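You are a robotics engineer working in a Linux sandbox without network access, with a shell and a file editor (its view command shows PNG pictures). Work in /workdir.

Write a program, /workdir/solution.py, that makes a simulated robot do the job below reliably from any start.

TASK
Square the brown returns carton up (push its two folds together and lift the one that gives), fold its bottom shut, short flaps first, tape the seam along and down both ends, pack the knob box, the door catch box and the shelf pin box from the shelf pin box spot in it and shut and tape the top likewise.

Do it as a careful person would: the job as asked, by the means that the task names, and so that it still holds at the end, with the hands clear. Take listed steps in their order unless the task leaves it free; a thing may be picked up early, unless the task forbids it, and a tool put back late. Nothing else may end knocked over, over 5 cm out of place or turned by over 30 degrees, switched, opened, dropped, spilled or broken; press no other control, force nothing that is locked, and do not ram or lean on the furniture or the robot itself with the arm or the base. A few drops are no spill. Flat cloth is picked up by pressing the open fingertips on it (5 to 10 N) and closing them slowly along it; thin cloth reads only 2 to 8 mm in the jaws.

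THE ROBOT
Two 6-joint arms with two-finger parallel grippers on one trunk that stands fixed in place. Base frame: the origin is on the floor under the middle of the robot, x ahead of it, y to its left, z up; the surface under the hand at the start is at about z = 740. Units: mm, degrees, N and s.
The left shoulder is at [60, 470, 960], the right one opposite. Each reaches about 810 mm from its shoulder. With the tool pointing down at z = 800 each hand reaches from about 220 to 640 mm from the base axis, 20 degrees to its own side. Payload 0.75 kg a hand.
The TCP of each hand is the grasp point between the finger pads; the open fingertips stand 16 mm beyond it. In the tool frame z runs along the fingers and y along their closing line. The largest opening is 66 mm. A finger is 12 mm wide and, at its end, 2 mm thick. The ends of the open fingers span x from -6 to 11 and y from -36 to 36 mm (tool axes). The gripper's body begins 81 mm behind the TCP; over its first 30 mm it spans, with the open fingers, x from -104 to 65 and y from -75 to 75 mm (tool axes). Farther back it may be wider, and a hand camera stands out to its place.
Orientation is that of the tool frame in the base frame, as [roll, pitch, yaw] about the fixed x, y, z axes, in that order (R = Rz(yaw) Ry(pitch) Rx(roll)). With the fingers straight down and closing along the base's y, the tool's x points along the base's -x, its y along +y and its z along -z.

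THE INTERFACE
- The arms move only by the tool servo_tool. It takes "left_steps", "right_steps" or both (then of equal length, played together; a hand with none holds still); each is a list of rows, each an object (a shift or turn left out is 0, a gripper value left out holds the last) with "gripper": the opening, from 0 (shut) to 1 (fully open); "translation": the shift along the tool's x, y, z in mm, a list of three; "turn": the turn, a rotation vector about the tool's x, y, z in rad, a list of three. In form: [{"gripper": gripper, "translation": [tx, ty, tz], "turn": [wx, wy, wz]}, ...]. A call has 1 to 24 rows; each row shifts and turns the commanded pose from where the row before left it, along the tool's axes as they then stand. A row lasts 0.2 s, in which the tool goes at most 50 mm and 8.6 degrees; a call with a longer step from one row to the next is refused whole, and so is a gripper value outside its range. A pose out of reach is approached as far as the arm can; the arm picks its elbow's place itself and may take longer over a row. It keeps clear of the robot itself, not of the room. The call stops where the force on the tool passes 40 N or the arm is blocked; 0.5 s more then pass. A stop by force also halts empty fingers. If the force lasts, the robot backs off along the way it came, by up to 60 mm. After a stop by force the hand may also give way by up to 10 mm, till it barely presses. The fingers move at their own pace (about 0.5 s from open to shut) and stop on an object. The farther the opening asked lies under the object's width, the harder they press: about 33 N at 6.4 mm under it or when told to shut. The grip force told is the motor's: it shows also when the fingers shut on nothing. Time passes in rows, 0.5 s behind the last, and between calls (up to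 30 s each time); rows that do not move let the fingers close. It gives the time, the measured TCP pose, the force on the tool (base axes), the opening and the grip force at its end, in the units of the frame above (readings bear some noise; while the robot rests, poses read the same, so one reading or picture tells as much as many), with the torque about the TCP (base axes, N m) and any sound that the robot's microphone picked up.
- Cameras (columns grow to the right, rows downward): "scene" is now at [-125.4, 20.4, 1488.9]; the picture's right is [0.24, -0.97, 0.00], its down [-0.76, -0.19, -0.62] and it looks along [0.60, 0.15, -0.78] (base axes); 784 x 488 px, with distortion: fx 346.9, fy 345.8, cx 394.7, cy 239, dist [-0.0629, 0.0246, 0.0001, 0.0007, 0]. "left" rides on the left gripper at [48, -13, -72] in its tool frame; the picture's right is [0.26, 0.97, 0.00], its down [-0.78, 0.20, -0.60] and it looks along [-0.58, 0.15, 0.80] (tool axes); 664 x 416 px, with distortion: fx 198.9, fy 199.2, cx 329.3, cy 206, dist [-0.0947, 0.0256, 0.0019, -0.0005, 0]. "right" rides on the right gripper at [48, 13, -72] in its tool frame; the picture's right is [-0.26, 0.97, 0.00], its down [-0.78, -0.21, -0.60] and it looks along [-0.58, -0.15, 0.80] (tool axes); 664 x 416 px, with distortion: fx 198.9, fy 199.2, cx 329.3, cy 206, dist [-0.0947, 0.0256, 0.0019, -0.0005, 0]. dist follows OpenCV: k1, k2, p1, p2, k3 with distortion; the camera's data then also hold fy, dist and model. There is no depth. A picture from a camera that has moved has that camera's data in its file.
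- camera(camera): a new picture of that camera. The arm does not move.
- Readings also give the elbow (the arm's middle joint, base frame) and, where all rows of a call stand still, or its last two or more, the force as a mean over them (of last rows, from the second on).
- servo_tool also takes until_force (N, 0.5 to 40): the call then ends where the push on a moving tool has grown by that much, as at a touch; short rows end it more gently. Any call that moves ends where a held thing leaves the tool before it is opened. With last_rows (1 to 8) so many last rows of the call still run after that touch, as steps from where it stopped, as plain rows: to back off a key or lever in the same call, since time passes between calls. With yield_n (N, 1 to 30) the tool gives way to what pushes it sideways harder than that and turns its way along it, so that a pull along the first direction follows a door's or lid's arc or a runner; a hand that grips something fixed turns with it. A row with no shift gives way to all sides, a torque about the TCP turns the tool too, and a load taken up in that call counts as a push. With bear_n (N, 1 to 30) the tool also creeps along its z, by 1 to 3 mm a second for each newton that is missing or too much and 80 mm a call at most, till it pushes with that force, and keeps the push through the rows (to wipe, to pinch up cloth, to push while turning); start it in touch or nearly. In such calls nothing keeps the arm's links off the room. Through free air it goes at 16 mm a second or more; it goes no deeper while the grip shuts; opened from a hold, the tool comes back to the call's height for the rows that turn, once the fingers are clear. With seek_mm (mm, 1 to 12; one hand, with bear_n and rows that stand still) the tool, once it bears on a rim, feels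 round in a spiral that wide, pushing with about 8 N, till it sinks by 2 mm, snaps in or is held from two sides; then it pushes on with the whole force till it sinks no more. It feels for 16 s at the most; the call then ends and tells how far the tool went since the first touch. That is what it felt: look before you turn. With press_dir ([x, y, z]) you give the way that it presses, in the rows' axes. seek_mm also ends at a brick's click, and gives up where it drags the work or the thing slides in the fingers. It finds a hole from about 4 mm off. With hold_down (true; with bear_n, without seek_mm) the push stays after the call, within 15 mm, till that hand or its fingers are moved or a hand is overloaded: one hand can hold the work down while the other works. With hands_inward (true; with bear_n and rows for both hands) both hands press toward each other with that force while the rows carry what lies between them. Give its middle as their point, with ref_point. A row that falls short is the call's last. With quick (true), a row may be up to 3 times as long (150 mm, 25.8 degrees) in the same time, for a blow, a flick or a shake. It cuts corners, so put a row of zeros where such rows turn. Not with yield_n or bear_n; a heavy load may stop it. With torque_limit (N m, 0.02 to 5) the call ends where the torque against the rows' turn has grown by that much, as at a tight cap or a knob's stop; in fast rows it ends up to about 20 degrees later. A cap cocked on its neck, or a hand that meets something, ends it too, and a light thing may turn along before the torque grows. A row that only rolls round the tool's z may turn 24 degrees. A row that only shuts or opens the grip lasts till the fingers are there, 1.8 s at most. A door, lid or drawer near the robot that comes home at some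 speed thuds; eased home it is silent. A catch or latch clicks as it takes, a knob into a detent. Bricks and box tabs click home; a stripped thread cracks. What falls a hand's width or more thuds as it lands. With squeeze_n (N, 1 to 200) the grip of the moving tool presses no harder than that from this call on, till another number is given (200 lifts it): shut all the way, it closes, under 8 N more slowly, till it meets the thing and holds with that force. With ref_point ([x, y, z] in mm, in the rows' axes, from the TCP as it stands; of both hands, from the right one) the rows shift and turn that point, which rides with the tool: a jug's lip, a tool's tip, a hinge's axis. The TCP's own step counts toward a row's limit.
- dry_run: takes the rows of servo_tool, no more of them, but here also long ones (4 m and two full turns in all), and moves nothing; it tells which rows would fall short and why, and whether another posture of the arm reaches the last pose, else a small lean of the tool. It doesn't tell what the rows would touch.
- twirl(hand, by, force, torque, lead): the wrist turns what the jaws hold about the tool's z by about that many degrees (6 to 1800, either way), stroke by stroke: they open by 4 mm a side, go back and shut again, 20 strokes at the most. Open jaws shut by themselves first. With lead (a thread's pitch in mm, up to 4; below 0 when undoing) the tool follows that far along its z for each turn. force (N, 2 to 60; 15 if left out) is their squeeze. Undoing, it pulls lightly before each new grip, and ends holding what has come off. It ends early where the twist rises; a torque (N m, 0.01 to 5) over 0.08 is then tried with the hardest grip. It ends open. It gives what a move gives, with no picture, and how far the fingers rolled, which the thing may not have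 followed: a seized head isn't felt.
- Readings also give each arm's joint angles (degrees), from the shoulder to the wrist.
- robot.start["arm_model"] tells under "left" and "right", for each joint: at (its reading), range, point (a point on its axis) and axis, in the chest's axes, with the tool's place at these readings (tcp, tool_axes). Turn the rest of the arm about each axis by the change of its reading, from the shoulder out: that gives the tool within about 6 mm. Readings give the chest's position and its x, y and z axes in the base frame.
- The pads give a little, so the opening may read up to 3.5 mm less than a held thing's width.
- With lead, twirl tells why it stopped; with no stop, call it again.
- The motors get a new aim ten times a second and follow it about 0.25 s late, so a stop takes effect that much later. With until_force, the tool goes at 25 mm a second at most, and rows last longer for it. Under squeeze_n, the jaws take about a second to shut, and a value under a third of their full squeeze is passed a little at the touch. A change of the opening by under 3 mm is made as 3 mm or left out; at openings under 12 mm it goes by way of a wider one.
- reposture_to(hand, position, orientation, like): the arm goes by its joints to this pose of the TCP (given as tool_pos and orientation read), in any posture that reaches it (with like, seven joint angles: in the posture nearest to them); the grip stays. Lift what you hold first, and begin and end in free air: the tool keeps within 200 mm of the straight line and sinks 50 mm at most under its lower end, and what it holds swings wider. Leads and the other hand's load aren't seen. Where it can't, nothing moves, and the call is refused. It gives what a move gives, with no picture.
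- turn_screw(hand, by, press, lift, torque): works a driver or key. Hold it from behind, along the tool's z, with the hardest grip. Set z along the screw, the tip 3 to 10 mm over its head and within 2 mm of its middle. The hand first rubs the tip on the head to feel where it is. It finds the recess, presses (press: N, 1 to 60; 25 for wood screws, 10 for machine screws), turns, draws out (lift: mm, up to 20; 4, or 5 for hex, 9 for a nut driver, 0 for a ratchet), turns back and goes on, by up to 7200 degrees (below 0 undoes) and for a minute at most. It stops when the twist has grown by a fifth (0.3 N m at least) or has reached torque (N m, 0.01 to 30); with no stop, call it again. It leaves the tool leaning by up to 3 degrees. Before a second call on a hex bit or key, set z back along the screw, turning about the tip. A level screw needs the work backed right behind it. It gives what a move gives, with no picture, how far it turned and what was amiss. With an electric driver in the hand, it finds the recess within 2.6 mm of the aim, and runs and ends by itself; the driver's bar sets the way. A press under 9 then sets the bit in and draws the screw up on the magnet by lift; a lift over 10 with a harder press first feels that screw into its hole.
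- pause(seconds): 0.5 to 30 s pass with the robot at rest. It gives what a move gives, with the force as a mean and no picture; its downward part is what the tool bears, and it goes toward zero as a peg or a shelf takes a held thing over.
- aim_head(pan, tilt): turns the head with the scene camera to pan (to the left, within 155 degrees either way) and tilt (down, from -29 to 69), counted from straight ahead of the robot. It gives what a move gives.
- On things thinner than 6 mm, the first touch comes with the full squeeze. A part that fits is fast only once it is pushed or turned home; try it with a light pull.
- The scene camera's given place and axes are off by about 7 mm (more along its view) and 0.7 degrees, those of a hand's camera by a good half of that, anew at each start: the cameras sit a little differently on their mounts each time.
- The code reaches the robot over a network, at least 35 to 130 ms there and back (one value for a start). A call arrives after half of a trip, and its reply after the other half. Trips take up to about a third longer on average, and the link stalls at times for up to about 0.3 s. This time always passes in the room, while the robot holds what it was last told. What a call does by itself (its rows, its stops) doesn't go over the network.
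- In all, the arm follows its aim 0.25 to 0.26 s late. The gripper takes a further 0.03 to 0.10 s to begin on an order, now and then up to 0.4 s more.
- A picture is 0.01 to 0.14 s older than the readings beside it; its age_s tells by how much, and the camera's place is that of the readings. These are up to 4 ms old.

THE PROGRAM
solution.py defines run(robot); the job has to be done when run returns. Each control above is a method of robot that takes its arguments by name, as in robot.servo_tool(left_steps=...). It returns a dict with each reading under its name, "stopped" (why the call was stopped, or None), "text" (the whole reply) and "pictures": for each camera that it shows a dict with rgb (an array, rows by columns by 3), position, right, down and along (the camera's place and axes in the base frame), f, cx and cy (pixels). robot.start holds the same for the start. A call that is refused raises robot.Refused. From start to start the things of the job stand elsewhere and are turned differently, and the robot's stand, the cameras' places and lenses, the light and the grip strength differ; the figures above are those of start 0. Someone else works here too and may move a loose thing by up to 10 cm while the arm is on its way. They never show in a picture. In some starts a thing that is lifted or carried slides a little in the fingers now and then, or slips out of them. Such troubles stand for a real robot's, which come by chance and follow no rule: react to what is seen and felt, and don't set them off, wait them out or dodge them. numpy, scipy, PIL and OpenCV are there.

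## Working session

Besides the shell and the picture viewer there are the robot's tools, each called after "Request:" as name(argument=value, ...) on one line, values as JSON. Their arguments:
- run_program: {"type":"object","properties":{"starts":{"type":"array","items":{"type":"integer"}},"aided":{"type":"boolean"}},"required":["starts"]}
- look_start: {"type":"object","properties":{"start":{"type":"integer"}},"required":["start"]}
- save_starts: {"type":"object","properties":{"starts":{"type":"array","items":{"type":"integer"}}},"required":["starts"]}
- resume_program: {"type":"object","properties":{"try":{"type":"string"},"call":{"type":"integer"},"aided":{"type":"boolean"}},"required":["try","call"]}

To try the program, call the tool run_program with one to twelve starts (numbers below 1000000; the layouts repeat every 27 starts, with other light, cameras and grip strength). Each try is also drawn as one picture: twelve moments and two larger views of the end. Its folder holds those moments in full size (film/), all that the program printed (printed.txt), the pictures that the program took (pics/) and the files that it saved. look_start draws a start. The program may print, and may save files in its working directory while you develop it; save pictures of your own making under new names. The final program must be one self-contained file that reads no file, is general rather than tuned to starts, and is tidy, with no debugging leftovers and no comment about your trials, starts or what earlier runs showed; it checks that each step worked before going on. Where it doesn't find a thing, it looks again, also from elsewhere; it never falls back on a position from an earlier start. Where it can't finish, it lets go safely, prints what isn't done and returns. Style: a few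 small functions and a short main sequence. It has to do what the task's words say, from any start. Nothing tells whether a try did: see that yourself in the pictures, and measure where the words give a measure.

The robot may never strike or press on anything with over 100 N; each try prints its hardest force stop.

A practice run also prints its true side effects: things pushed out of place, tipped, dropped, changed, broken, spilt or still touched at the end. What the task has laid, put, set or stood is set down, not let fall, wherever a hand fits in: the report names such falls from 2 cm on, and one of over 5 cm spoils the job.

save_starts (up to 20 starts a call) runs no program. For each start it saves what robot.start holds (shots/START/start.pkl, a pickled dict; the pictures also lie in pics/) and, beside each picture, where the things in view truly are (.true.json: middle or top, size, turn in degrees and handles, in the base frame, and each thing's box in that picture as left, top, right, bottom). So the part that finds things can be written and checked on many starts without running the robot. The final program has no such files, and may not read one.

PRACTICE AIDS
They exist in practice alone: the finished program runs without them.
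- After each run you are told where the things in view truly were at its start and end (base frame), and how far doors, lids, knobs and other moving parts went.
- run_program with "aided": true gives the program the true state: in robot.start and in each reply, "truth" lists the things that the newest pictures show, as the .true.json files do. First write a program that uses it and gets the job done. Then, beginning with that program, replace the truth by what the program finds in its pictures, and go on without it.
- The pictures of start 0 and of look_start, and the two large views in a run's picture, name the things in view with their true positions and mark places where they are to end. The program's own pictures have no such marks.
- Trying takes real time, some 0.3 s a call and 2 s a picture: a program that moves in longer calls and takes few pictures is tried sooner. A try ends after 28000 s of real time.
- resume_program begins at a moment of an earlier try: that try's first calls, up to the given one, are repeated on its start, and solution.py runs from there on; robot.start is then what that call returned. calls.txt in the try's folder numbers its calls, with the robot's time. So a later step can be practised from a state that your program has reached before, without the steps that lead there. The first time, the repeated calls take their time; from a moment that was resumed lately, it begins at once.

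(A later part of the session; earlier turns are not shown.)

View /workdir/pics/m.png

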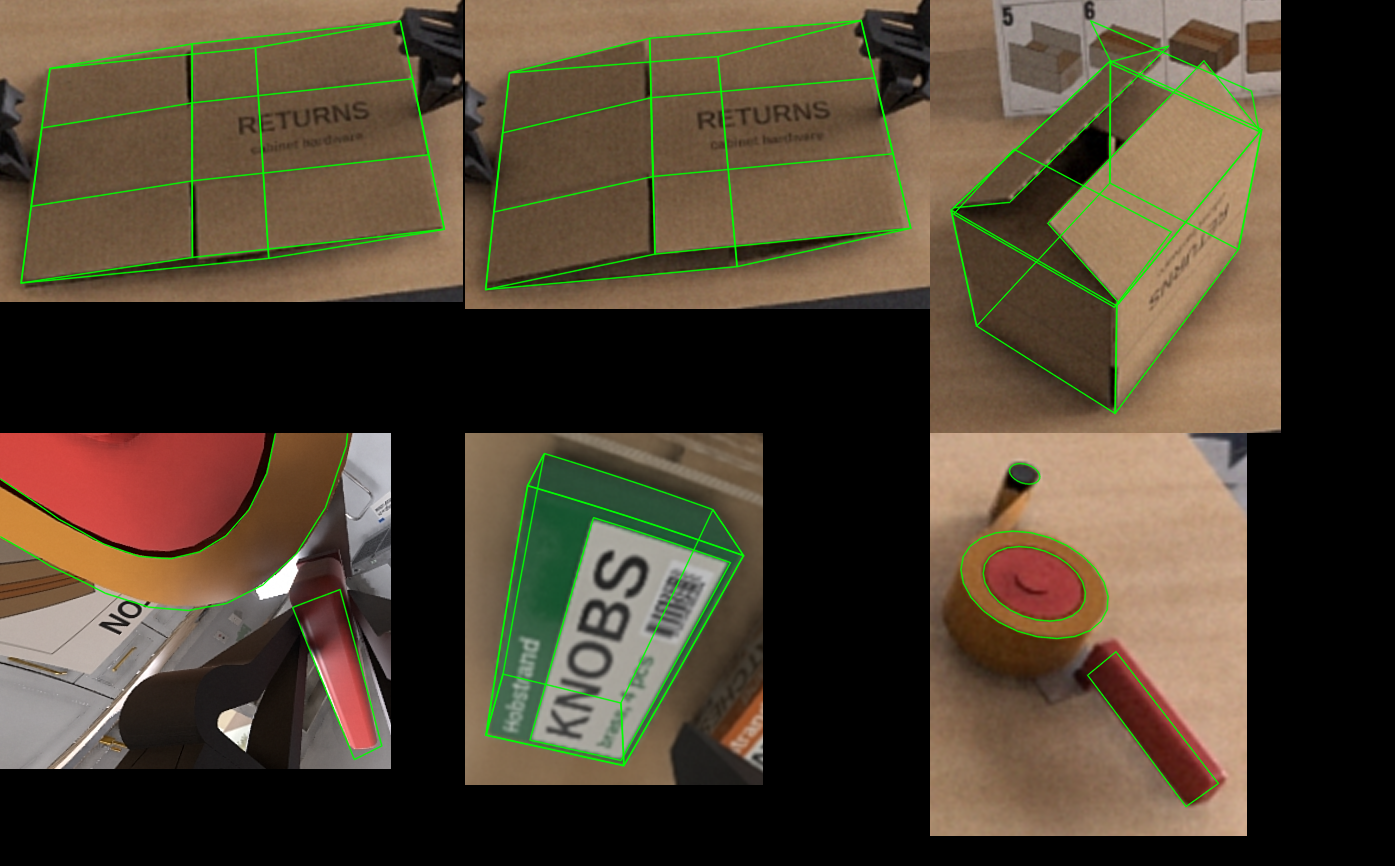

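```bash
cd /workdir/src; ls -la; wc -l *.py; cat a_core.py b_motion.py
```

```text
total 120
drwxr-xr-x 2 agent agent  4096 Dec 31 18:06 .
drwxr-xr-x 9 agent agent  4096 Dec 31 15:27 ..
-rw-r--r-- 1 agent agent  4181 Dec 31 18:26 a_core.py
-rw-r--r-- 1 agent agent  7228 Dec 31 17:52 b_motion.py
-rw-r--r-- 1 agent agent  1691 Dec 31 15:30 c_cam.py
-rw-r--r-- 1 agent agent  4186 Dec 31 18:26 d_survey.py
-rwxr-xr-x 1 agent agent  1879 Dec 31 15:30 dry.py
-rw-r--r-- 1 agent agent  7447 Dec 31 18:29 e_fit.py
-rw-r--r-- 1 agent agent   968 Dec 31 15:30 ed.py
-rw-r--r-- 1 agent agent  4182 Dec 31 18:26 f_find.py
-rw-r--r-- 1 agent agent 16582 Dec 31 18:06 g_steps.py
-rwxr-xr-x 1 agent agent   248 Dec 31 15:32 last.sh
-rw-r--r-- 1 agent agent  3607 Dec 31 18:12 lib.py
-rwxr-xr-x 1 agent agent   173 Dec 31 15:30 mk.sh
-rwxr-xr-x 1 agent agent   124 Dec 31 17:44 py
-rw-r--r-- 1 agent agent    72 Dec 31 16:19 t1.py
-rw-r--r-- 1 agent agent  1320 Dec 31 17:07 t_dry.py
-rw-r--r-- 1 agent agent  1493 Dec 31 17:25 x_truth.py
-rw-r--r-- 1 agent agent  4979 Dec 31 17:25 y_dev.py
-rw-r--r-- 1 agent agent   218 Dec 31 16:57 z1.py
  136 a_core.py
  152 b_motion.py
   39 c_cam.py
   81 d_survey.py
   35 dry.py
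  139 e_fit.py
   23 ed.py
   96 f_find.py
  372 g_steps.py
   55 lib.py
    1 t1.py
   12 t_dry.py
   25 x_truth.py
   78 y_dev.py
    5 z1.py
 1249 total
from collections import namedtuple
from itertools import combinations

import cv2
import numpy as np
from scipy.optimize import least_squares
from scipy.spatial.transform import Rotation

X, Y, Z = np.eye(3)
HANDS = ("left", "right")
CAMERAS = HANDS + ("scene",)
HEAD = {"pan": -8, "tilt": 50}
Sighting = namedtuple("Sighting", "shape place bends score support")


def vec(*values):
    return np.array(values, float)


def unit(v):
    return np.asarray(v, float) / np.linalg.norm(v)


def turn(rotvec):
    return cv2.Rodrigues(np.asarray(rotvec, float))[0]


def rot(axis, degrees):
    return turn(unit(axis) * np.radians(degrees))


def rotvec(matrix):
    return Rotation.from_matrix(matrix).as_rotvec()


def pose(position=(0, 0, 0), axes=np.eye(3)):
    out = np.eye(4)
    out[:3, :3], out[:3, 3] = axes, position
    return out


def inv(T):
    return np.linalg.inv(T)


def apply(T, points):
    return np.asarray(points, float) @ T[:3, :3].T + T[:3, 3]


def axes(z, y):
    """Tool axes with the fingers along z and closing, as nearly as can be, along y."""
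    z = unit(z)
    y = unit(y - np.dot(y, z) * z)
    return np.column_stack([np.cross(y, z), y, z])


def shifted(T, shift):
    return pose(T[:3, 3] + shift, T[:3, :3])


def raised(T, height):
    return shifted(T, max(height - T[2, 3], 0) * Z)


def between(A, B, share):
    spin = rotvec(A[:3, :3].T @ B[:3, :3])
    return pose(A[:3, 3] + share * (B[:3, 3] - A[:3, 3]), A[:3, :3] @ turn(share * spin))


def gap(A, B):
    """Distance (mm) and angle (degrees) between two poses."""
    return np.linalg.norm(A[:3, 3] - B[:3, 3]), np.degrees(np.linalg.norm(rotvec(A[:3, :3].T @ B[:3, :3])))


DOWN = axes(-Z, Y)

LINKS = (vec(0, 0, 0), vec(59.5, 0, 300), vec(0, 0, 200), vec(0, 0, 100), vec(0, 0, 104.7), vec(0, 0, 95))
LOW, HIGH = vec(-175, -104, 2, -175, -105, -175), vec(175, 70, 178, 175, 126, 175)
PLAY = vec(0.2, 1.05, 0.55, 0.2, 0.32, 0.26)  # degrees by which each joint trails its aim
SAG = vec(0, 2.4, 1.8, 5, 2.5, 0)  # degrees per metre of the hand's lever
GIVE = vec(0.38, 0.28, 0.18, 0.63, 0.3, 2.5)  # degrees per N m
FINGERTIPS = vec(0, 0, 12)
REST = {"left": vec(0, -22, 112, 0, 70, 0), "right": vec(-25, -22, 112, 0, 70, 0)}


def side(hand):
    return 1 if hand == "left" else -1


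def chain(hand, q):
    """The tool's pose, and a point on each joint's axis with that axis, at joint angles q."""
    roll = -side(hand) * Z
    p, R, points, dirs = vec(60, 470 * side(hand), 960), np.eye(3), [], []
    for angle, axis, link in zip(q, (roll, Y, Y, roll, Y, roll), LINKS):
        points.append(p)
        dirs.append(R @ axis)
        R = R @ rot(axis, angle)
        p = p + R @ link
    return pose(p, R), np.array(points), np.array(dirs)


def postures(hand, T):
    """Both sets of joint angles (wrist bent either way) that reach T; none if it is too far."""
    w = T[:3, 3] - 199.7 * T[:3, 2] - vec(60, 470 * side(hand), 960)
    upper, crook = np.hypot(59.5, 300), np.arctan2(59.5, 300)
    c = (w @ w - upper ** 2 - 300 ** 2) / (600 * upper)
    if abs(c) > 1:
        return []
    bend, swing = np.arccos(c), np.arctan2(w[1], w[0])
    lift = np.arctan2(np.hypot(w[0], w[1]), w[2]) - np.arctan2(300 * np.sin(bend), upper + 300 * c) - crook
    M = (turn(swing * Z) @ turn((lift + bend + crook) * Y)).T @ T[:3, :3]
    k = -side(hand)
    return [np.degrees([k * swing, lift, bend + crook, k * np.arctan2(s * M[1, 2], s * M[0, 2]),
                        s * np.arccos(np.clip(M[2, 2], -1, 1)), k * np.arctan2(s * M[2, 1], -s * M[2, 0])])
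            for s in (1, -1)]


def room(q):
    """Degrees left to the nearest joint limit."""
    return min((q - LOW).min(), (HIGH - q).min())


def levers(hand, q):
    """The lever (m) that the hand's weight has about each joint."""
    _, points, dirs = chain(hand, q)
    return np.einsum("ij,ij->i", dirs, np.cross(points[5] - points, -Z)) / 1000


def read_pose(reply, hand):
    return pose(reply[hand + "_tool_pos"],
                Rotation.from_euler("xyz", reply[hand + "_orientation"], degrees=True).as_matrix())


def read_joints(reply, hand):
    return np.delete(np.array(reply[hand + "_joint angles"], float), 2)



class Trouble(Exception):
    """Something did not go as planned; the step may be tried again."""


def nearest_posture(hand, T, q):
    options = [p for p in postures(hand, T) if room(p) > 1 and np.abs(p - q).max() < 100]
    if not options:
        raise Trouble(f"the {hand} hand cannot reach {T[:3, 3].round()}")
    return min(options, key=lambda p: np.abs(p - q).sum())


def posture(hand, T, bend=0):
    """The joint angles for T with the wrist bent the usual way (0) or the other (1)."""
    options = postures(hand, T)
    return nearest_posture(hand, T, options[bend] if options else 0)


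class Arm:
    """Turns wanted joint angles into aims for the servo, allowing for the joints' offsets, sag, play and give."""

    def __init__(self, hand, reply):
        self.hand, self.offsets, self.bearing = hand, np.zeros(6), FINGERTIPS
        self.restart(reply)

    def restart(self, reply):
        self.q, self.lag = read_joints(reply, self.hand) + self.offsets, np.zeros(6)
        self.steer(self.q, np.zeros(3))

    def steer(self, q, push):
        T, points, dirs = chain(self.hand, q)
        give = GIVE * np.einsum("ij,ij->i", dirs, np.cross(apply(T, self.bearing) - points, push)) / 1000
        self.lag = np.clip(self.lag + (q - self.q) / 0.25, -1, 1)
        self.aim = chain(self.hand, q - self.offsets + PLAY * self.lag - SAG * levers(self.hand, q) + give)[0]
        self.q, self.wanted, self.push = q, T, push
        return self.aim


def leg(hand, q, goal, count):
    """Joint angles on the way to a goal: in a straight line to a pose, joint by joint to joint angles."""
    if np.ndim(goal) == 1:
        return list(np.linspace(q, goal, count + 1)[1:])
    start, way = chain(hand, q)[0], [q]
    for share in np.linspace(0, 1, count + 1)[1:]:
        way.append(nearest_posture(hand, between(start, goal, share), way[-1]))
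    return way[1:]


def rows_needed(hand, q, goal, speed, spin):
    poses = [chain(hand, p)[0] for p in np.linspace(q, goal, 9)] if np.ndim(goal) == 1 else [chain(hand, q)[0], goal]
    steps = np.array([gap(a, b) for a, b in zip(poses, poses[1:])])
    return int(len(steps) * (steps / (0.2 * speed, 0.2 * spin)).max()) + 1


def servo_rows(aims):
    """Rows that lead the hands together through their lists of aims, none of them too long."""
    rows = {hand: [] for hand in aims}
    for pairs in zip(*(zip(way, way[1:]) for way in aims.values())):
        shares = np.linspace(0, 1, 2 + int(max(np.divide(gap(*pair), (49, 8.5)).max() for pair in pairs)))
        for hand, pair in zip(aims, pairs):
            for a, b in zip(shares, shares[1:]):
                step = inv(between(*pair, a)) @ between(*pair, b)
                rows[hand].append({"translation": step[:3, 3].tolist(), "turn": rotvec(step[:3, :3]).tolist()})
    return rows


class Rig:
    """The robot, with what has been measured about its arms and cameras."""

    def __init__(self, robot):
        self.robot, self.reply, self.heard = robot, robot.start, []
        self.arms = {hand: Arm(hand, robot.start) for hand in HANDS}
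        self.mounts = {hand: inv(read_pose(robot.start, hand)) @ told_pose(robot.start["pictures"][hand])
                       for hand in HANDS}
        self.camera_errors = {camera: np.eye(4) for camera in CAMERAS}

    def call(self, name, **arguments):
        try:
            reply = getattr(self.robot, name)(**arguments)
        except self.robot.Refused as refusal:
            raise Trouble(f"{name} was refused: {refusal}") from refusal
        if "left_tool_pos" in reply:
            self.reply = reply
        self.heard += str(reply.get("heard", "")).replace(",", " ").split()
        return reply

    def at(self, hand):
        return chain(hand, read_joints(self.reply, hand) + self.arms[hand].offsets)[0]

    def width(self, hand):
        return self.reply[hand + "_grip_width"]

    def look(self, camera="scene"):
        pic = dict(self.call("camera", camera=camera)["pictures"][camera], camera=camera)
        pic["told"] = told_pose(pic)
        if camera in HANDS:
            pic["mount"] = self.mounts[camera]
            pic["joints"] = nearest_posture(camera, pic["told"] @ inv(pic["mount"]), self.arms[camera].q)
        pic["pose"] = true_pose(pic, self.arms[camera].offsets if camera in HANDS else 0, self.camera_errors[camera])
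        return pic

    def go(self, goals, speed=150, spin=30, grip=None, push=None, settle=0, **options):
        """Lead each hand through its goal or list of goals, while its push changes evenly to the one given."""
        goals = {hand: goal if isinstance(goal, list) else [goal] for hand, goal in goals.items()}
        ways = {hand: [self.arms[hand].q] for hand in goals}
        for stage in zip(*goals.values()):
            count = max(rows_needed(hand, ways[hand][-1], goal, speed, spin) for hand, goal in zip(goals, stage))
            for hand, goal in zip(goals, stage):
                ways[hand] += leg(hand, ways[hand][-1], goal, count)
        aims = {}
        for hand, way in ways.items():
            arm = self.arms[hand]
            pushes = np.linspace(arm.push, (push or {}).get(hand, arm.push), len(way))
            aims[hand] = [arm.steer(q, force) for q, force in zip(way, pushes)] + settle * [arm.aim]
        rows = servo_rows(aims)
        for hand in rows if grip is not None else ():
            rows[hand][0]["gripper"] = grip
        self.play(rows, options)

    def play(self, rows, options):
        for first in range(0, max(map(len, rows.values())), 24):
            steps = {hand + "_steps": some[first:first + 24] for hand, some in rows.items()}
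            stopped = self.call("servo_tool", **steps, **options)["stopped"]
            if stopped:
                raise Trouble(stopped)

    def nudge(self, shifts, **how):
        """Shift the hands from where they are wanted now, and stop pushing."""
        self.go({hand: shifted(self.arms[hand].wanted, shift) for hand, shift in shifts.items()},
                push=dict.fromkeys(shifts, np.zeros(3)), **how)

    def stay(self, *hands, **how):
        """Change the grip or the push without moving."""
        self.go({hand: self.arms[hand].q for hand in hands}, **{"settle": 2, **how})

    def anchor(self, hand):
        """Aim the arm at where it is, outright, since servo rows only tell it by how much the aim changes."""
        arm = self.arms[hand]
        arm.restart(self.reply)
        self.call("reposture_to", hand=hand, position=arm.aim[:3, 3].tolist(), like=np.insert(arm.q, 2, 0).tolist(),
                  orientation=Rotation.from_matrix(arm.aim[:3, :3]).as_euler("xyz", degrees=True).tolist())

    def come_down(self, goals, height, grip):
        """Swing the hands to this height over their goals, and lower them."""
        self.go({hand: posture(hand, raised(T, height)) for hand, T in goals.items()}, speed=215, spin=36, grip=grip)
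        self.go(goals, speed=110)

    def rest(self, *hands, height=0):
        """Lift the hands to this height and swing them out of the head camera's view."""
        self.go({hand: [raised(self.arms[hand].wanted, height), REST[hand]] for hand in hands}, speed=215, spin=36,
                push=dict.fromkeys(hands, np.zeros(3)))
```

```bash
cd /workdir/src; cat g_steps.py
```

```text
def tip(point, R, aside=0):
    """The tool pose with axes R that puts the ends of the fingers at this point."""
    return pose(point - R @ vec(2, aside, 16), R)


def leaning(toward, degrees):
    """Axes of a tool that points down with its body leaning toward a direction (or away, below 0)."""
    return axes(-Z, np.cross(Z, toward)) @ rot(Y, degrees)


def reaching(hand, point):
    """A tool pose for touching a point from above, leaning as far as the arm's reach needs."""
    away = (point - chain(hand, REST[hand])[1][0]) * (1, 1, 0)
    return tip(point, leaning(away, -np.interp(np.linalg.norm(away), (480, 680), (10, 45))))


def outward(hand, degrees):
    """Axes of a tool that leans to its own side, with its bulkier side down."""
    return leaning(side(hand) * Y, degrees)


def by_hand(stages):
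    return {hand: [stage[hand] for stage in stages] for hand in stages[0]}


def drag(rig, spots, place, goal, force):
    """Press the shut fingers on spots of a thing (in its own frame) and slide it to the goal."""
    def touches(at):
        return {hand: reaching(hand, apply(at, spot)) for hand, spot in spots.items()}

    height = TABLE + 90 + max(spot[2] for spot in spots.values())
    rig.come_down({hand: shifted(T, 12 * Z) for hand, T in touches(place).items()}, height, grip=0)
    rig.go(touches(place), speed=30)
    rig.stay(*spots, push=dict.fromkeys(spots, -force * Z))
    rig.go(by_hand([touches(between(place, goal, share)) for share in np.linspace(0, 1, 7)[1:]]), speed=90, settle=2)
    rig.rest(*spots, height=height)


def box_grasp(name, place):
    """The left hand's pose for holding a box by its long sides, leaning a little toward the shoulder."""
    away = place[:3, 0] * np.sign(place[:3, 0] @ (place[:3, 3] - (60, 470, 0)))
    return tip(apply(place, (0, 0, BOXES[name][2] - 18)), leaning(away, -12))


def pick_box(rig, name):
    place = find_box(rig, name)
    for _ in range(3):
        grasp = box_grasp(name, place)
        rig.come_down({"left": shifted(grasp, 45 * Z)}, 850, grip=1)
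        aimed, place = place, find_box(rig, name, near=place)
        if gap(aimed, place)[0] < 12:
            break
    grasp = box_grasp(name, place)
    rig.go({"left": [shifted(grasp, 35 * Z), grasp]}, speed=60)
    rig.stay("left", grip=0, squeeze_n=14, settle=4)
    rig.nudge({"left": 45 * Z}, speed=80)
    if abs(rig.width("left") - BOXES[name][1]) > 7:
        raise Trouble(f"the {name} is not in the hand")


def set_box(rig, name, goal, height):
    """Carry the held box at this height, set it down on the goal and lift the fingers clear of it."""
    release = box_grasp(name, goal)
    rig.go({"left": [raised(rig.arms["left"].wanted, height), raised(release, height)]}, speed=130, settle=2)
    rig.go({"left": shifted(release, 15 * Z)}, speed=90)
    rig.go({"left": release}, speed=30)
    rig.stay("left", grip=(BOXES[name][1] + 6) / 66)
    rig.nudge({"left": 35 * Z}, speed=60)


def clear_table(rig):
    """Line the boxes up at the table's left end, to make room for the carton."""
    for name, slot in zip(sorted(BOXES, key=lambda name: find_box(rig, name)[0, 3]), SLOTS):
        for _ in range(4):
            place = find_box(rig, name)
            far = place[:3, 3] - (60, 470, TABLE)
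            if gap(place, slot)[0] < 20:
                break
            if np.linalg.norm(far) > 550:
                drag(rig, {"left": (0, 0, BOXES[name][2])}, place, shifted(place, 500 * unit(far) - far), 4)
            else:
                pick_box(rig, name)
                set_box(rig, name, slot, 0)
                rig.rest("left", height=850)
        else:
            raise Trouble(f"the {name} is still in the way")


def folds(sleeve, angle, spread=0):
    """Tool poses at the two folds of the carton's sleeve when it is opened by this angle."""
    c, s = np.cos(np.radians(angle)), np.sin(np.radians(angle))
    more = 15 * (1 - max(c, 0))
    return {"left": tip(apply(sleeve, (120 + spread, 0, 3.5)), rot(X, -30 - more) @ DOWN, -2),
            "right": tip(apply(sleeve, (-120 - (170 + spread) * c, 0, max(4 + (170 + spread) * s, 9))),
                         rot(X, 25) @ DOWN, 2)}


def squeeze(force, slope=0):
    return {hand: side(hand) * force * vec(0, -1, slope) for hand in HANDS}


def open_sleeve(rig, sleeve, angle):
    """Push the two folds together and lift the right one, which gives, till the walls stand upright."""
    rig.come_down(folds(sleeve, angle, 14), 830 + 170 * np.sin(np.radians(angle)), grip=0)
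    rig.go(folds(sleeve, angle, -1), speed=30)
    if angle < 12:
        rig.stay(*HANDS, push=squeeze(7))
        rig.go(folds(sleeve, 12), speed=40, push=squeeze(8, 0.07))
        span = gap(rig.at("left"), rig.at("right"))[0]
        for force in range(11, 30, 3):
            rig.stay(*HANDS, push=squeeze(force, 0.08), settle=1)
            if rig.at("right")[2, 3] > rig.arms["right"].wanted[2, 3] + 0 and span - gap(rig.at("left"), rig.at("right"))[0] > 99:
                break
            if find_sleeve(rig, sleeve)[1] > 5:
                break
    for stage, force in ((20, 10), (30, 6), (45, 4), (60, 4), (75, 3), (90, 3)):
        if stage > angle:
            c, s = np.cos(np.radians(stage)), np.sin(np.radians(stage))
            moved = sleeve @ pose((90 * (c - np.cos(np.radians(angle))), 0, 0))
            rig.go(folds(moved, stage), speed=60, push=squeeze(force, 170 * s / (240 + 170 * c)))
    return moved


def break_in_folds(rig, sleeve):
    """Lean the sleeve well past square for a while, so that it stays square when it springs back."""
    def lead(angle, press, spread=0):
        c, s = np.cos(np.radians(angle)), np.sin(np.radians(angle))
        rig.go({"right": folds(sleeve, angle, spread)["right"]}, speed=40,
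               push={"right": press * vec(0, c, -s) + (press > 0) * vec(0, s, c)})

    lead(90, 8)
    rig.nudge({"left": vec(0, 25, 20)})
    rig.nudge({"left": vec(0, 150, 120)})
    for angle, press in ((100, 7), (110, 5), (120, 3), (130, 2), (142, 1.5)):
        lead(angle, press)
    rig.call("pause", seconds=3)
    for angle in (125, 115, 105, 95, 85):
        lead(angle, 0, 0 if angle > 110 else 8)
    lead(75, 0, 45)
    rig.rest(*HANDS, height=1000)


def square_up(rig):
    for _ in range(5):
        sleeve, angle = find_sleeve(rig)
        if angle > 80:
            return
        if angle < 12 and np.any(np.greater(gap(sleeve, SQUARING_PLACE), (25, 5))):
            drag(rig, {"left": (95, 40, 6), "right": (-230, 0, 13)}, sleeve, SQUARING_PLACE, 6)
        else:
            break_in_folds(rig, open_sleeve(rig, sleeve, angle))
    raise Trouble("the carton does not stand square")


def turn_over(rig, middle, goal, rolls):
    """Clamp the carton squarely by its end walls, roll it and set it down."""
    def clamp(at, roll, spread=0):
        R = at[:3, :3] @ rot(X, roll)
        tilts = {hand: rot(at[:3, 1], -side(hand) * np.interp(at[2, 3], (815, 860), (6, 0))) for hand in HANDS}
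        return {hand: tip(apply(at, (side(hand) * (124 + spread), 0, 0)), tilts[hand] @ R @ leaning(side(hand) * X, 90))
                for hand in HANDS}

    rig.come_down(clamp(middle, rolls[0], 20), 960, grip=1)
    rig.go(clamp(middle, rolls[0]), speed=40)
    rig.stay(*HANDS, push=squeeze(9))
    way = [clamp(raised(between(middle, goal, share), 915), np.interp(share, (0, 1), rolls))
           for share in np.linspace(0, 1, 7)]
    rig.go(by_hand(way + [clamp(shifted(goal, 12 * Z), rolls[1])]), speed=80)
    rig.go(clamp(goal, rolls[1]), speed=30)
    rig.nudge({hand: 16 * side(hand) * Y for hand in HANDS}, speed=40)
    rig.rest(*HANDS, height=990)


def stand_up(rig):
    sleeve, angle = find_sleeve(rig)
    turn_over(rig, sleeve @ pose((-85 * np.cos(np.radians(angle)), 0, 87)), shifted(TURNING_PLACE, 136 * Z), (-90, 0))


def slide(rig, rim, goal, shut=False):
    """Bring the standing carton to the goal and tell where exactly it stands."""
    for _ in range(4):
        place, flaps = find_carton(rig, rim)
        if np.all(np.less(gap(place, goal), (18, 6))):
            return place
        if shut:
            drag(rig, {"left": (85, 45, rim + 4), "right": (-85, -45, rim + 4)}, place, goal, 5)
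        else:
            tow(rig, place, rim, flaps[2], goal)
    raise Trouble("the carton does not stay where it is put")


def bend_flaps(rig, place, rim, ways_out, tools, angle, radius, press):
    """Bend two opposite flaps in (or out, below 0) and hold them there, so that they spring back only part way."""
    def touches(a, clearance=4):
        c, s = np.cos(np.radians(a)), np.sin(np.radians(a))
        off = np.sign(angle) * clearance
        return {hand: tip(apply(place, out + unit(out) * (off * c - radius * s) + (rim + radius * c + off * s) * Z),
                          tools[hand]) for hand, out in ways_out.items()}

    rig.come_down(touches(0, 60 if angle > 0 else 25), 975, grip=0)
    rig.go(by_hand([touches(a) for a in np.linspace(0, angle, 10)]), speed=55)
    rig.stay(*HANDS, push=dict.fromkeys(HANDS, -press * Z))
    rig.call("pause", seconds=10)
    rig.go(by_hand([touches(a) for a in np.linspace(angle, angle / 3, 5)]), speed=60,
           push=dict.fromkeys(HANDS, np.zeros(3)))
    rig.rest(*HANDS, height=TABLE + rim + 125)


def splay_flaps(rig):
    """Bend the long top flaps a little outward, so that the hand finds its way between them."""
    bend_flaps(rig, slide(rig, TOP_UP, TURNING_PLACE), TOP_UP, {hand: -87 * side(hand) * Y for hand in HANDS},
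               {hand: outward(hand, 35) for hand in HANDS}, -68, 60, 0)


def fold_short_flaps(rig, rim):
    bend_flaps(rig, slide(rig, rim, TURNING_PLACE), rim - 4, {hand: 122 * side(hand) * X for hand in HANDS},
               {hand: outward(hand, 10) for hand in HANDS}, 148, 40, 0)


def fold_long_flaps(rig, rim):
    place = slide(rig, rim, TAPING_PLACE)
    tools = {"left": place[:3, :3] @ leaning(1.1 * X - Y, 40), "right": place[:3, :3] @ leaning(-Y, -35)}
    bend_flaps(rig, place, rim, {hand: -87 * side(hand) * Y for hand in HANDS}, tools, 90, 58, 6)


def gun_roll(place, degrees):
    """The right hand's pose on the gun when that is rolled about the edge that it lies on."""
    edge = pose((141, -62, -29))
    return place @ edge @ pose(axes=rot(X, degrees)) @ inv(edge) @ GUN_GRASP


def wrist_pass(rig):
    """Joint angles that lead the gun from over its place to over the carton, bending the wrist the other way."""
    straight = vec(-10, -5, 100, 0, rig.arms["right"].offsets[4], 100)
    return [vec(-25, 10, 90, 75, 70, 130), vec(-10, 0, 100, 60, 20, 120),
            *(straight + (0, 0, 0, 0, bend, 0) for bend in (20, 3.5, -3.5, -20))]


def take_gun(rig):
    place = find_gun(rig)
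    rig.come_down({"right": shifted(gun_roll(place, 0), 60 * Z)}, 900, grip=1)
    rig.go({"right": gun_roll(place, 0)}, speed=80)
    rig.stay("right", grip=0, squeeze_n=200, settle=4)
    rig.go({"right": [gun_roll(place, a) for a in range(5, 56, 10)]}, spin=20, push={"right": 2.5 * Z})
    rig.go({"right": shifted(gun_roll(place, 55), 200 * Z)}, speed=100)
    rig.go({"right": wrist_pass(rig)}, speed=200, spin=36)
    return place


def put_gun(rig, place):
    over = posture("right", shifted(gun_roll(place, 55), 200 * Z))
    rig.go({"right": [vec(50, -10, 100, 0, -20, -10)] + wrist_pass(rig)[::-1] + [over]}, speed=200, spin=36)
    rig.go({"right": shifted(gun_roll(place, 55), 5 * Z)}, speed=100)
    rig.go({"right": [gun_roll(place, a) for a in range(50, -1, -10)]}, spin=20, push={"right": np.zeros(3)})
    rig.stay("right", grip=1)
    rig.rest("right", height=900)


def tape_seam(rig, rim):
    """Hold the long flaps shut and run the gun's roller up one end, along the seam and down the other end."""
    def gun(along, height, pitch):
        R = rot(Y, pitch) @ rot(X, -90)
        return top @ pose(vec(along, 0, height) - R @ ROLLER, R) @ grasp

    def roll(along, height, pitch, forward, up, speed=40):
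        rig.go({"right": gun(along, height, pitch)}, speed=speed, push={"right": forward * top[:3, 0] + up * Z})

    top = slide(rig, rim, TAPING_PLACE) @ pose((0, 0, rim + 2))
    straddle = top @ tip(vec(40, 0, 5), leaning(-X, -35))
    rig.come_down({"left": shifted(straddle, 60 * Z)}, straddle[2, 3] + 100, grip=1)
    rig.go({"left": straddle}, speed=40)
    rig.stay("left", push={"left": -14 * Z})
    gun_place = take_gun(rig)
    top, grasp = find_carton(rig, rim)[0] @ pose((0, 0, rim + 2)), GUN_GRASP
    rig.go({"right": posture("right", raised(gun(-165, 40, 60), 1090), 1)}, speed=200, spin=36)
    grasp = gun_in_hand(rig)
    rig.arms["right"].bearing = apply(inv(grasp), ROLLER)
    roll(-160, 20, 50, 0, 2, 90)
    roll(-152, -44, 30, 0, 2, 60)
    roll(-136, -44, 30, 11, 2)
    roll(-136, 0, 21, 11, 3.5, 25)
    roll(-148, 5, 25, 0, 2)
    roll(-146, 38, 55, 0, 2)
    roll(-115, 32, 100, 0, 2.5)
    roll(-115, 13, 100, 0, -7)
    roll(-115, 28, 100, 0, 2.5)
    roll(-100, 24, 100, 0, 2.5)
    roll(-100, 13, 100, 0, -7)
    roll(-70, 13, 100, 1.5, -7)
    side_hold = top @ tip(vec(25, -68, 5), leaning(Y - 0.45 * X, -42))
    rig.nudge({"left": 25 * top[:3, 0] + 50 * Z}, grip=0)
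    rig.go({"left": [shifted(rig.arms["left"].wanted, -60 * top[:3, 1]), shifted(side_hold, 40 * Z)]})
    rig.go({"left": side_hold}, speed=50)
    rig.stay("left", push={"left": -16 * Z})
    roll(114, 13, 102, 1.5, -7)
    rig.stay("left", push={"left": 4 * top[:3, 0] - 16 * Z})
    roll(128, 13, 108, 1.5, -2)
    roll(148, 15, 140, 0, 2)
    roll(148, -3, 168, 0, 2)
    roll(136, -3, 168, -11, 1)
    roll(136, -48, 158, -11, 0, 25)
    roll(150, -48, 140, 0, 2)
    roll(230, -40, 120, 0, 2.5)
    roll(200, 260 - rim, 125, 0, 2.5, 100)
    rig.arms["right"].bearing = FINGERTIPS
    rig.nudge({"left": 50 * Z})
    rig.nudge({"left": vec(0, 300, 60)})
    rig.rest("left")
    put_gun(rig, gun_place)


def turn_top_up(rig):
    middle = shifted(slide(rig, BOTTOM_UP, TURNING_PLACE, shut=True), 113 * Z)
    turn_over(rig, middle, shifted(TURNING_PLACE, (BOTTOM_UP + 2 - 113) * Z), (0, -180))


def push_aside(rig, name, place, way):
    """Sweep a box from the carton's middle to one long wall, swinging the fingers about the gripper's body."""
    def finger(across, height):
        R = rot(X, np.degrees(np.arcsin(0.8 * way * across / 97))) @ leaning(-X, -12)
        return place @ tip(vec(0, way * across, height), R)

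    start, end = 6 - BOXES[name][1] / 2 - 15, 85 - BOXES[name][1] - 3
    rig.go({"left": finger(start, 62)}, grip=0, settle=2)
    rig.go({"left": [finger(start, 25), finger(0, 25), finger(end, 25), finger(end - 10, 25), finger(0, 62)]}, speed=45)


def pack(rig):
    for name, way in zip(BOXES, (-1, 1, 0)):
        place = slide(rig, TOP_UP, TURNING_PLACE)
        pick_box(rig, name)
        set_box(rig, name, place @ pose((0, 6 * way or 5, 10)), 970)
        if way:
            push_aside(rig, name, place, way)
        rig.rest("left", height=970)


def placed(x, y, yaw):
    return pose((x, y, TABLE), rot(Z, yaw))


TABLE = 740
BOXES = {"knob box": (85, 55, 38), "door catch box": (100, 45, 30), "shelf pin box": (70, 50, 34)}
SLOTS = [placed(x, 355, 90) for x in (375, 460, 545)]
SQUARING_PLACE, TURNING_PLACE = placed(395, 100, 90), placed(400, 10, 90)
TAPING_PLACE = placed(405, -78, 131)
BOTTOM_UP, TOP_UP = 187, 104
ROLLER = vec(141, -50, 0)
GUN_GRASP = tip(vec(-45, -17, -7), rot(Z, 180) @ DOWN)
STEPS = [("clear", clear_table), ("square", square_up), ("stand", stand_up), ("short1", fold_short_flaps, BOTTOM_UP),
         ("long1", fold_long_flaps, BOTTOM_UP), ("tape1", tape_seam, BOTTOM_UP), ("flip", turn_top_up),
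         ("splay", splay_flaps), ("pack", pack), ("short2", fold_short_flaps, TOP_UP),
         ("long2", fold_long_flaps, TOP_UP), ("tape2", tape_seam, TOP_UP)]


def tow(rig, place, rim, bend, goal):
    """Pinch the near long flap, which is bent in by so many degrees, and pull the carton to the goal."""
    pinch = pose((-30, 87, rim), rot(X, bend)) @ tip(58 * Z, leaning(X, -18))
    above = pinch @ pose((0, 0, -45))
    rig.come_down({"right": place @ above}, TABLE + rim + 130, grip=0.8)
    rig.go({"right": place @ pinch}, speed=60)
    rig.stay("right", grip=0, squeeze_n=200, settle=4)
    rig.go({"right": [between(place, goal, share) @ pinch for share in np.linspace(0, 1, 7)[1:]]}, speed=80, spin=20)
    rig.stay("right", grip=0.8)
    rig.go({"right": goal @ above})
    rig.rest("right", height=TABLE + rim + 130)


HUB = vec(35, 8, 24)
HUES = {"knob box": (135, 35), "door catch box": (19, 8), "shelf pin box": (222, 25), "tape gun": (0, 9)}
```

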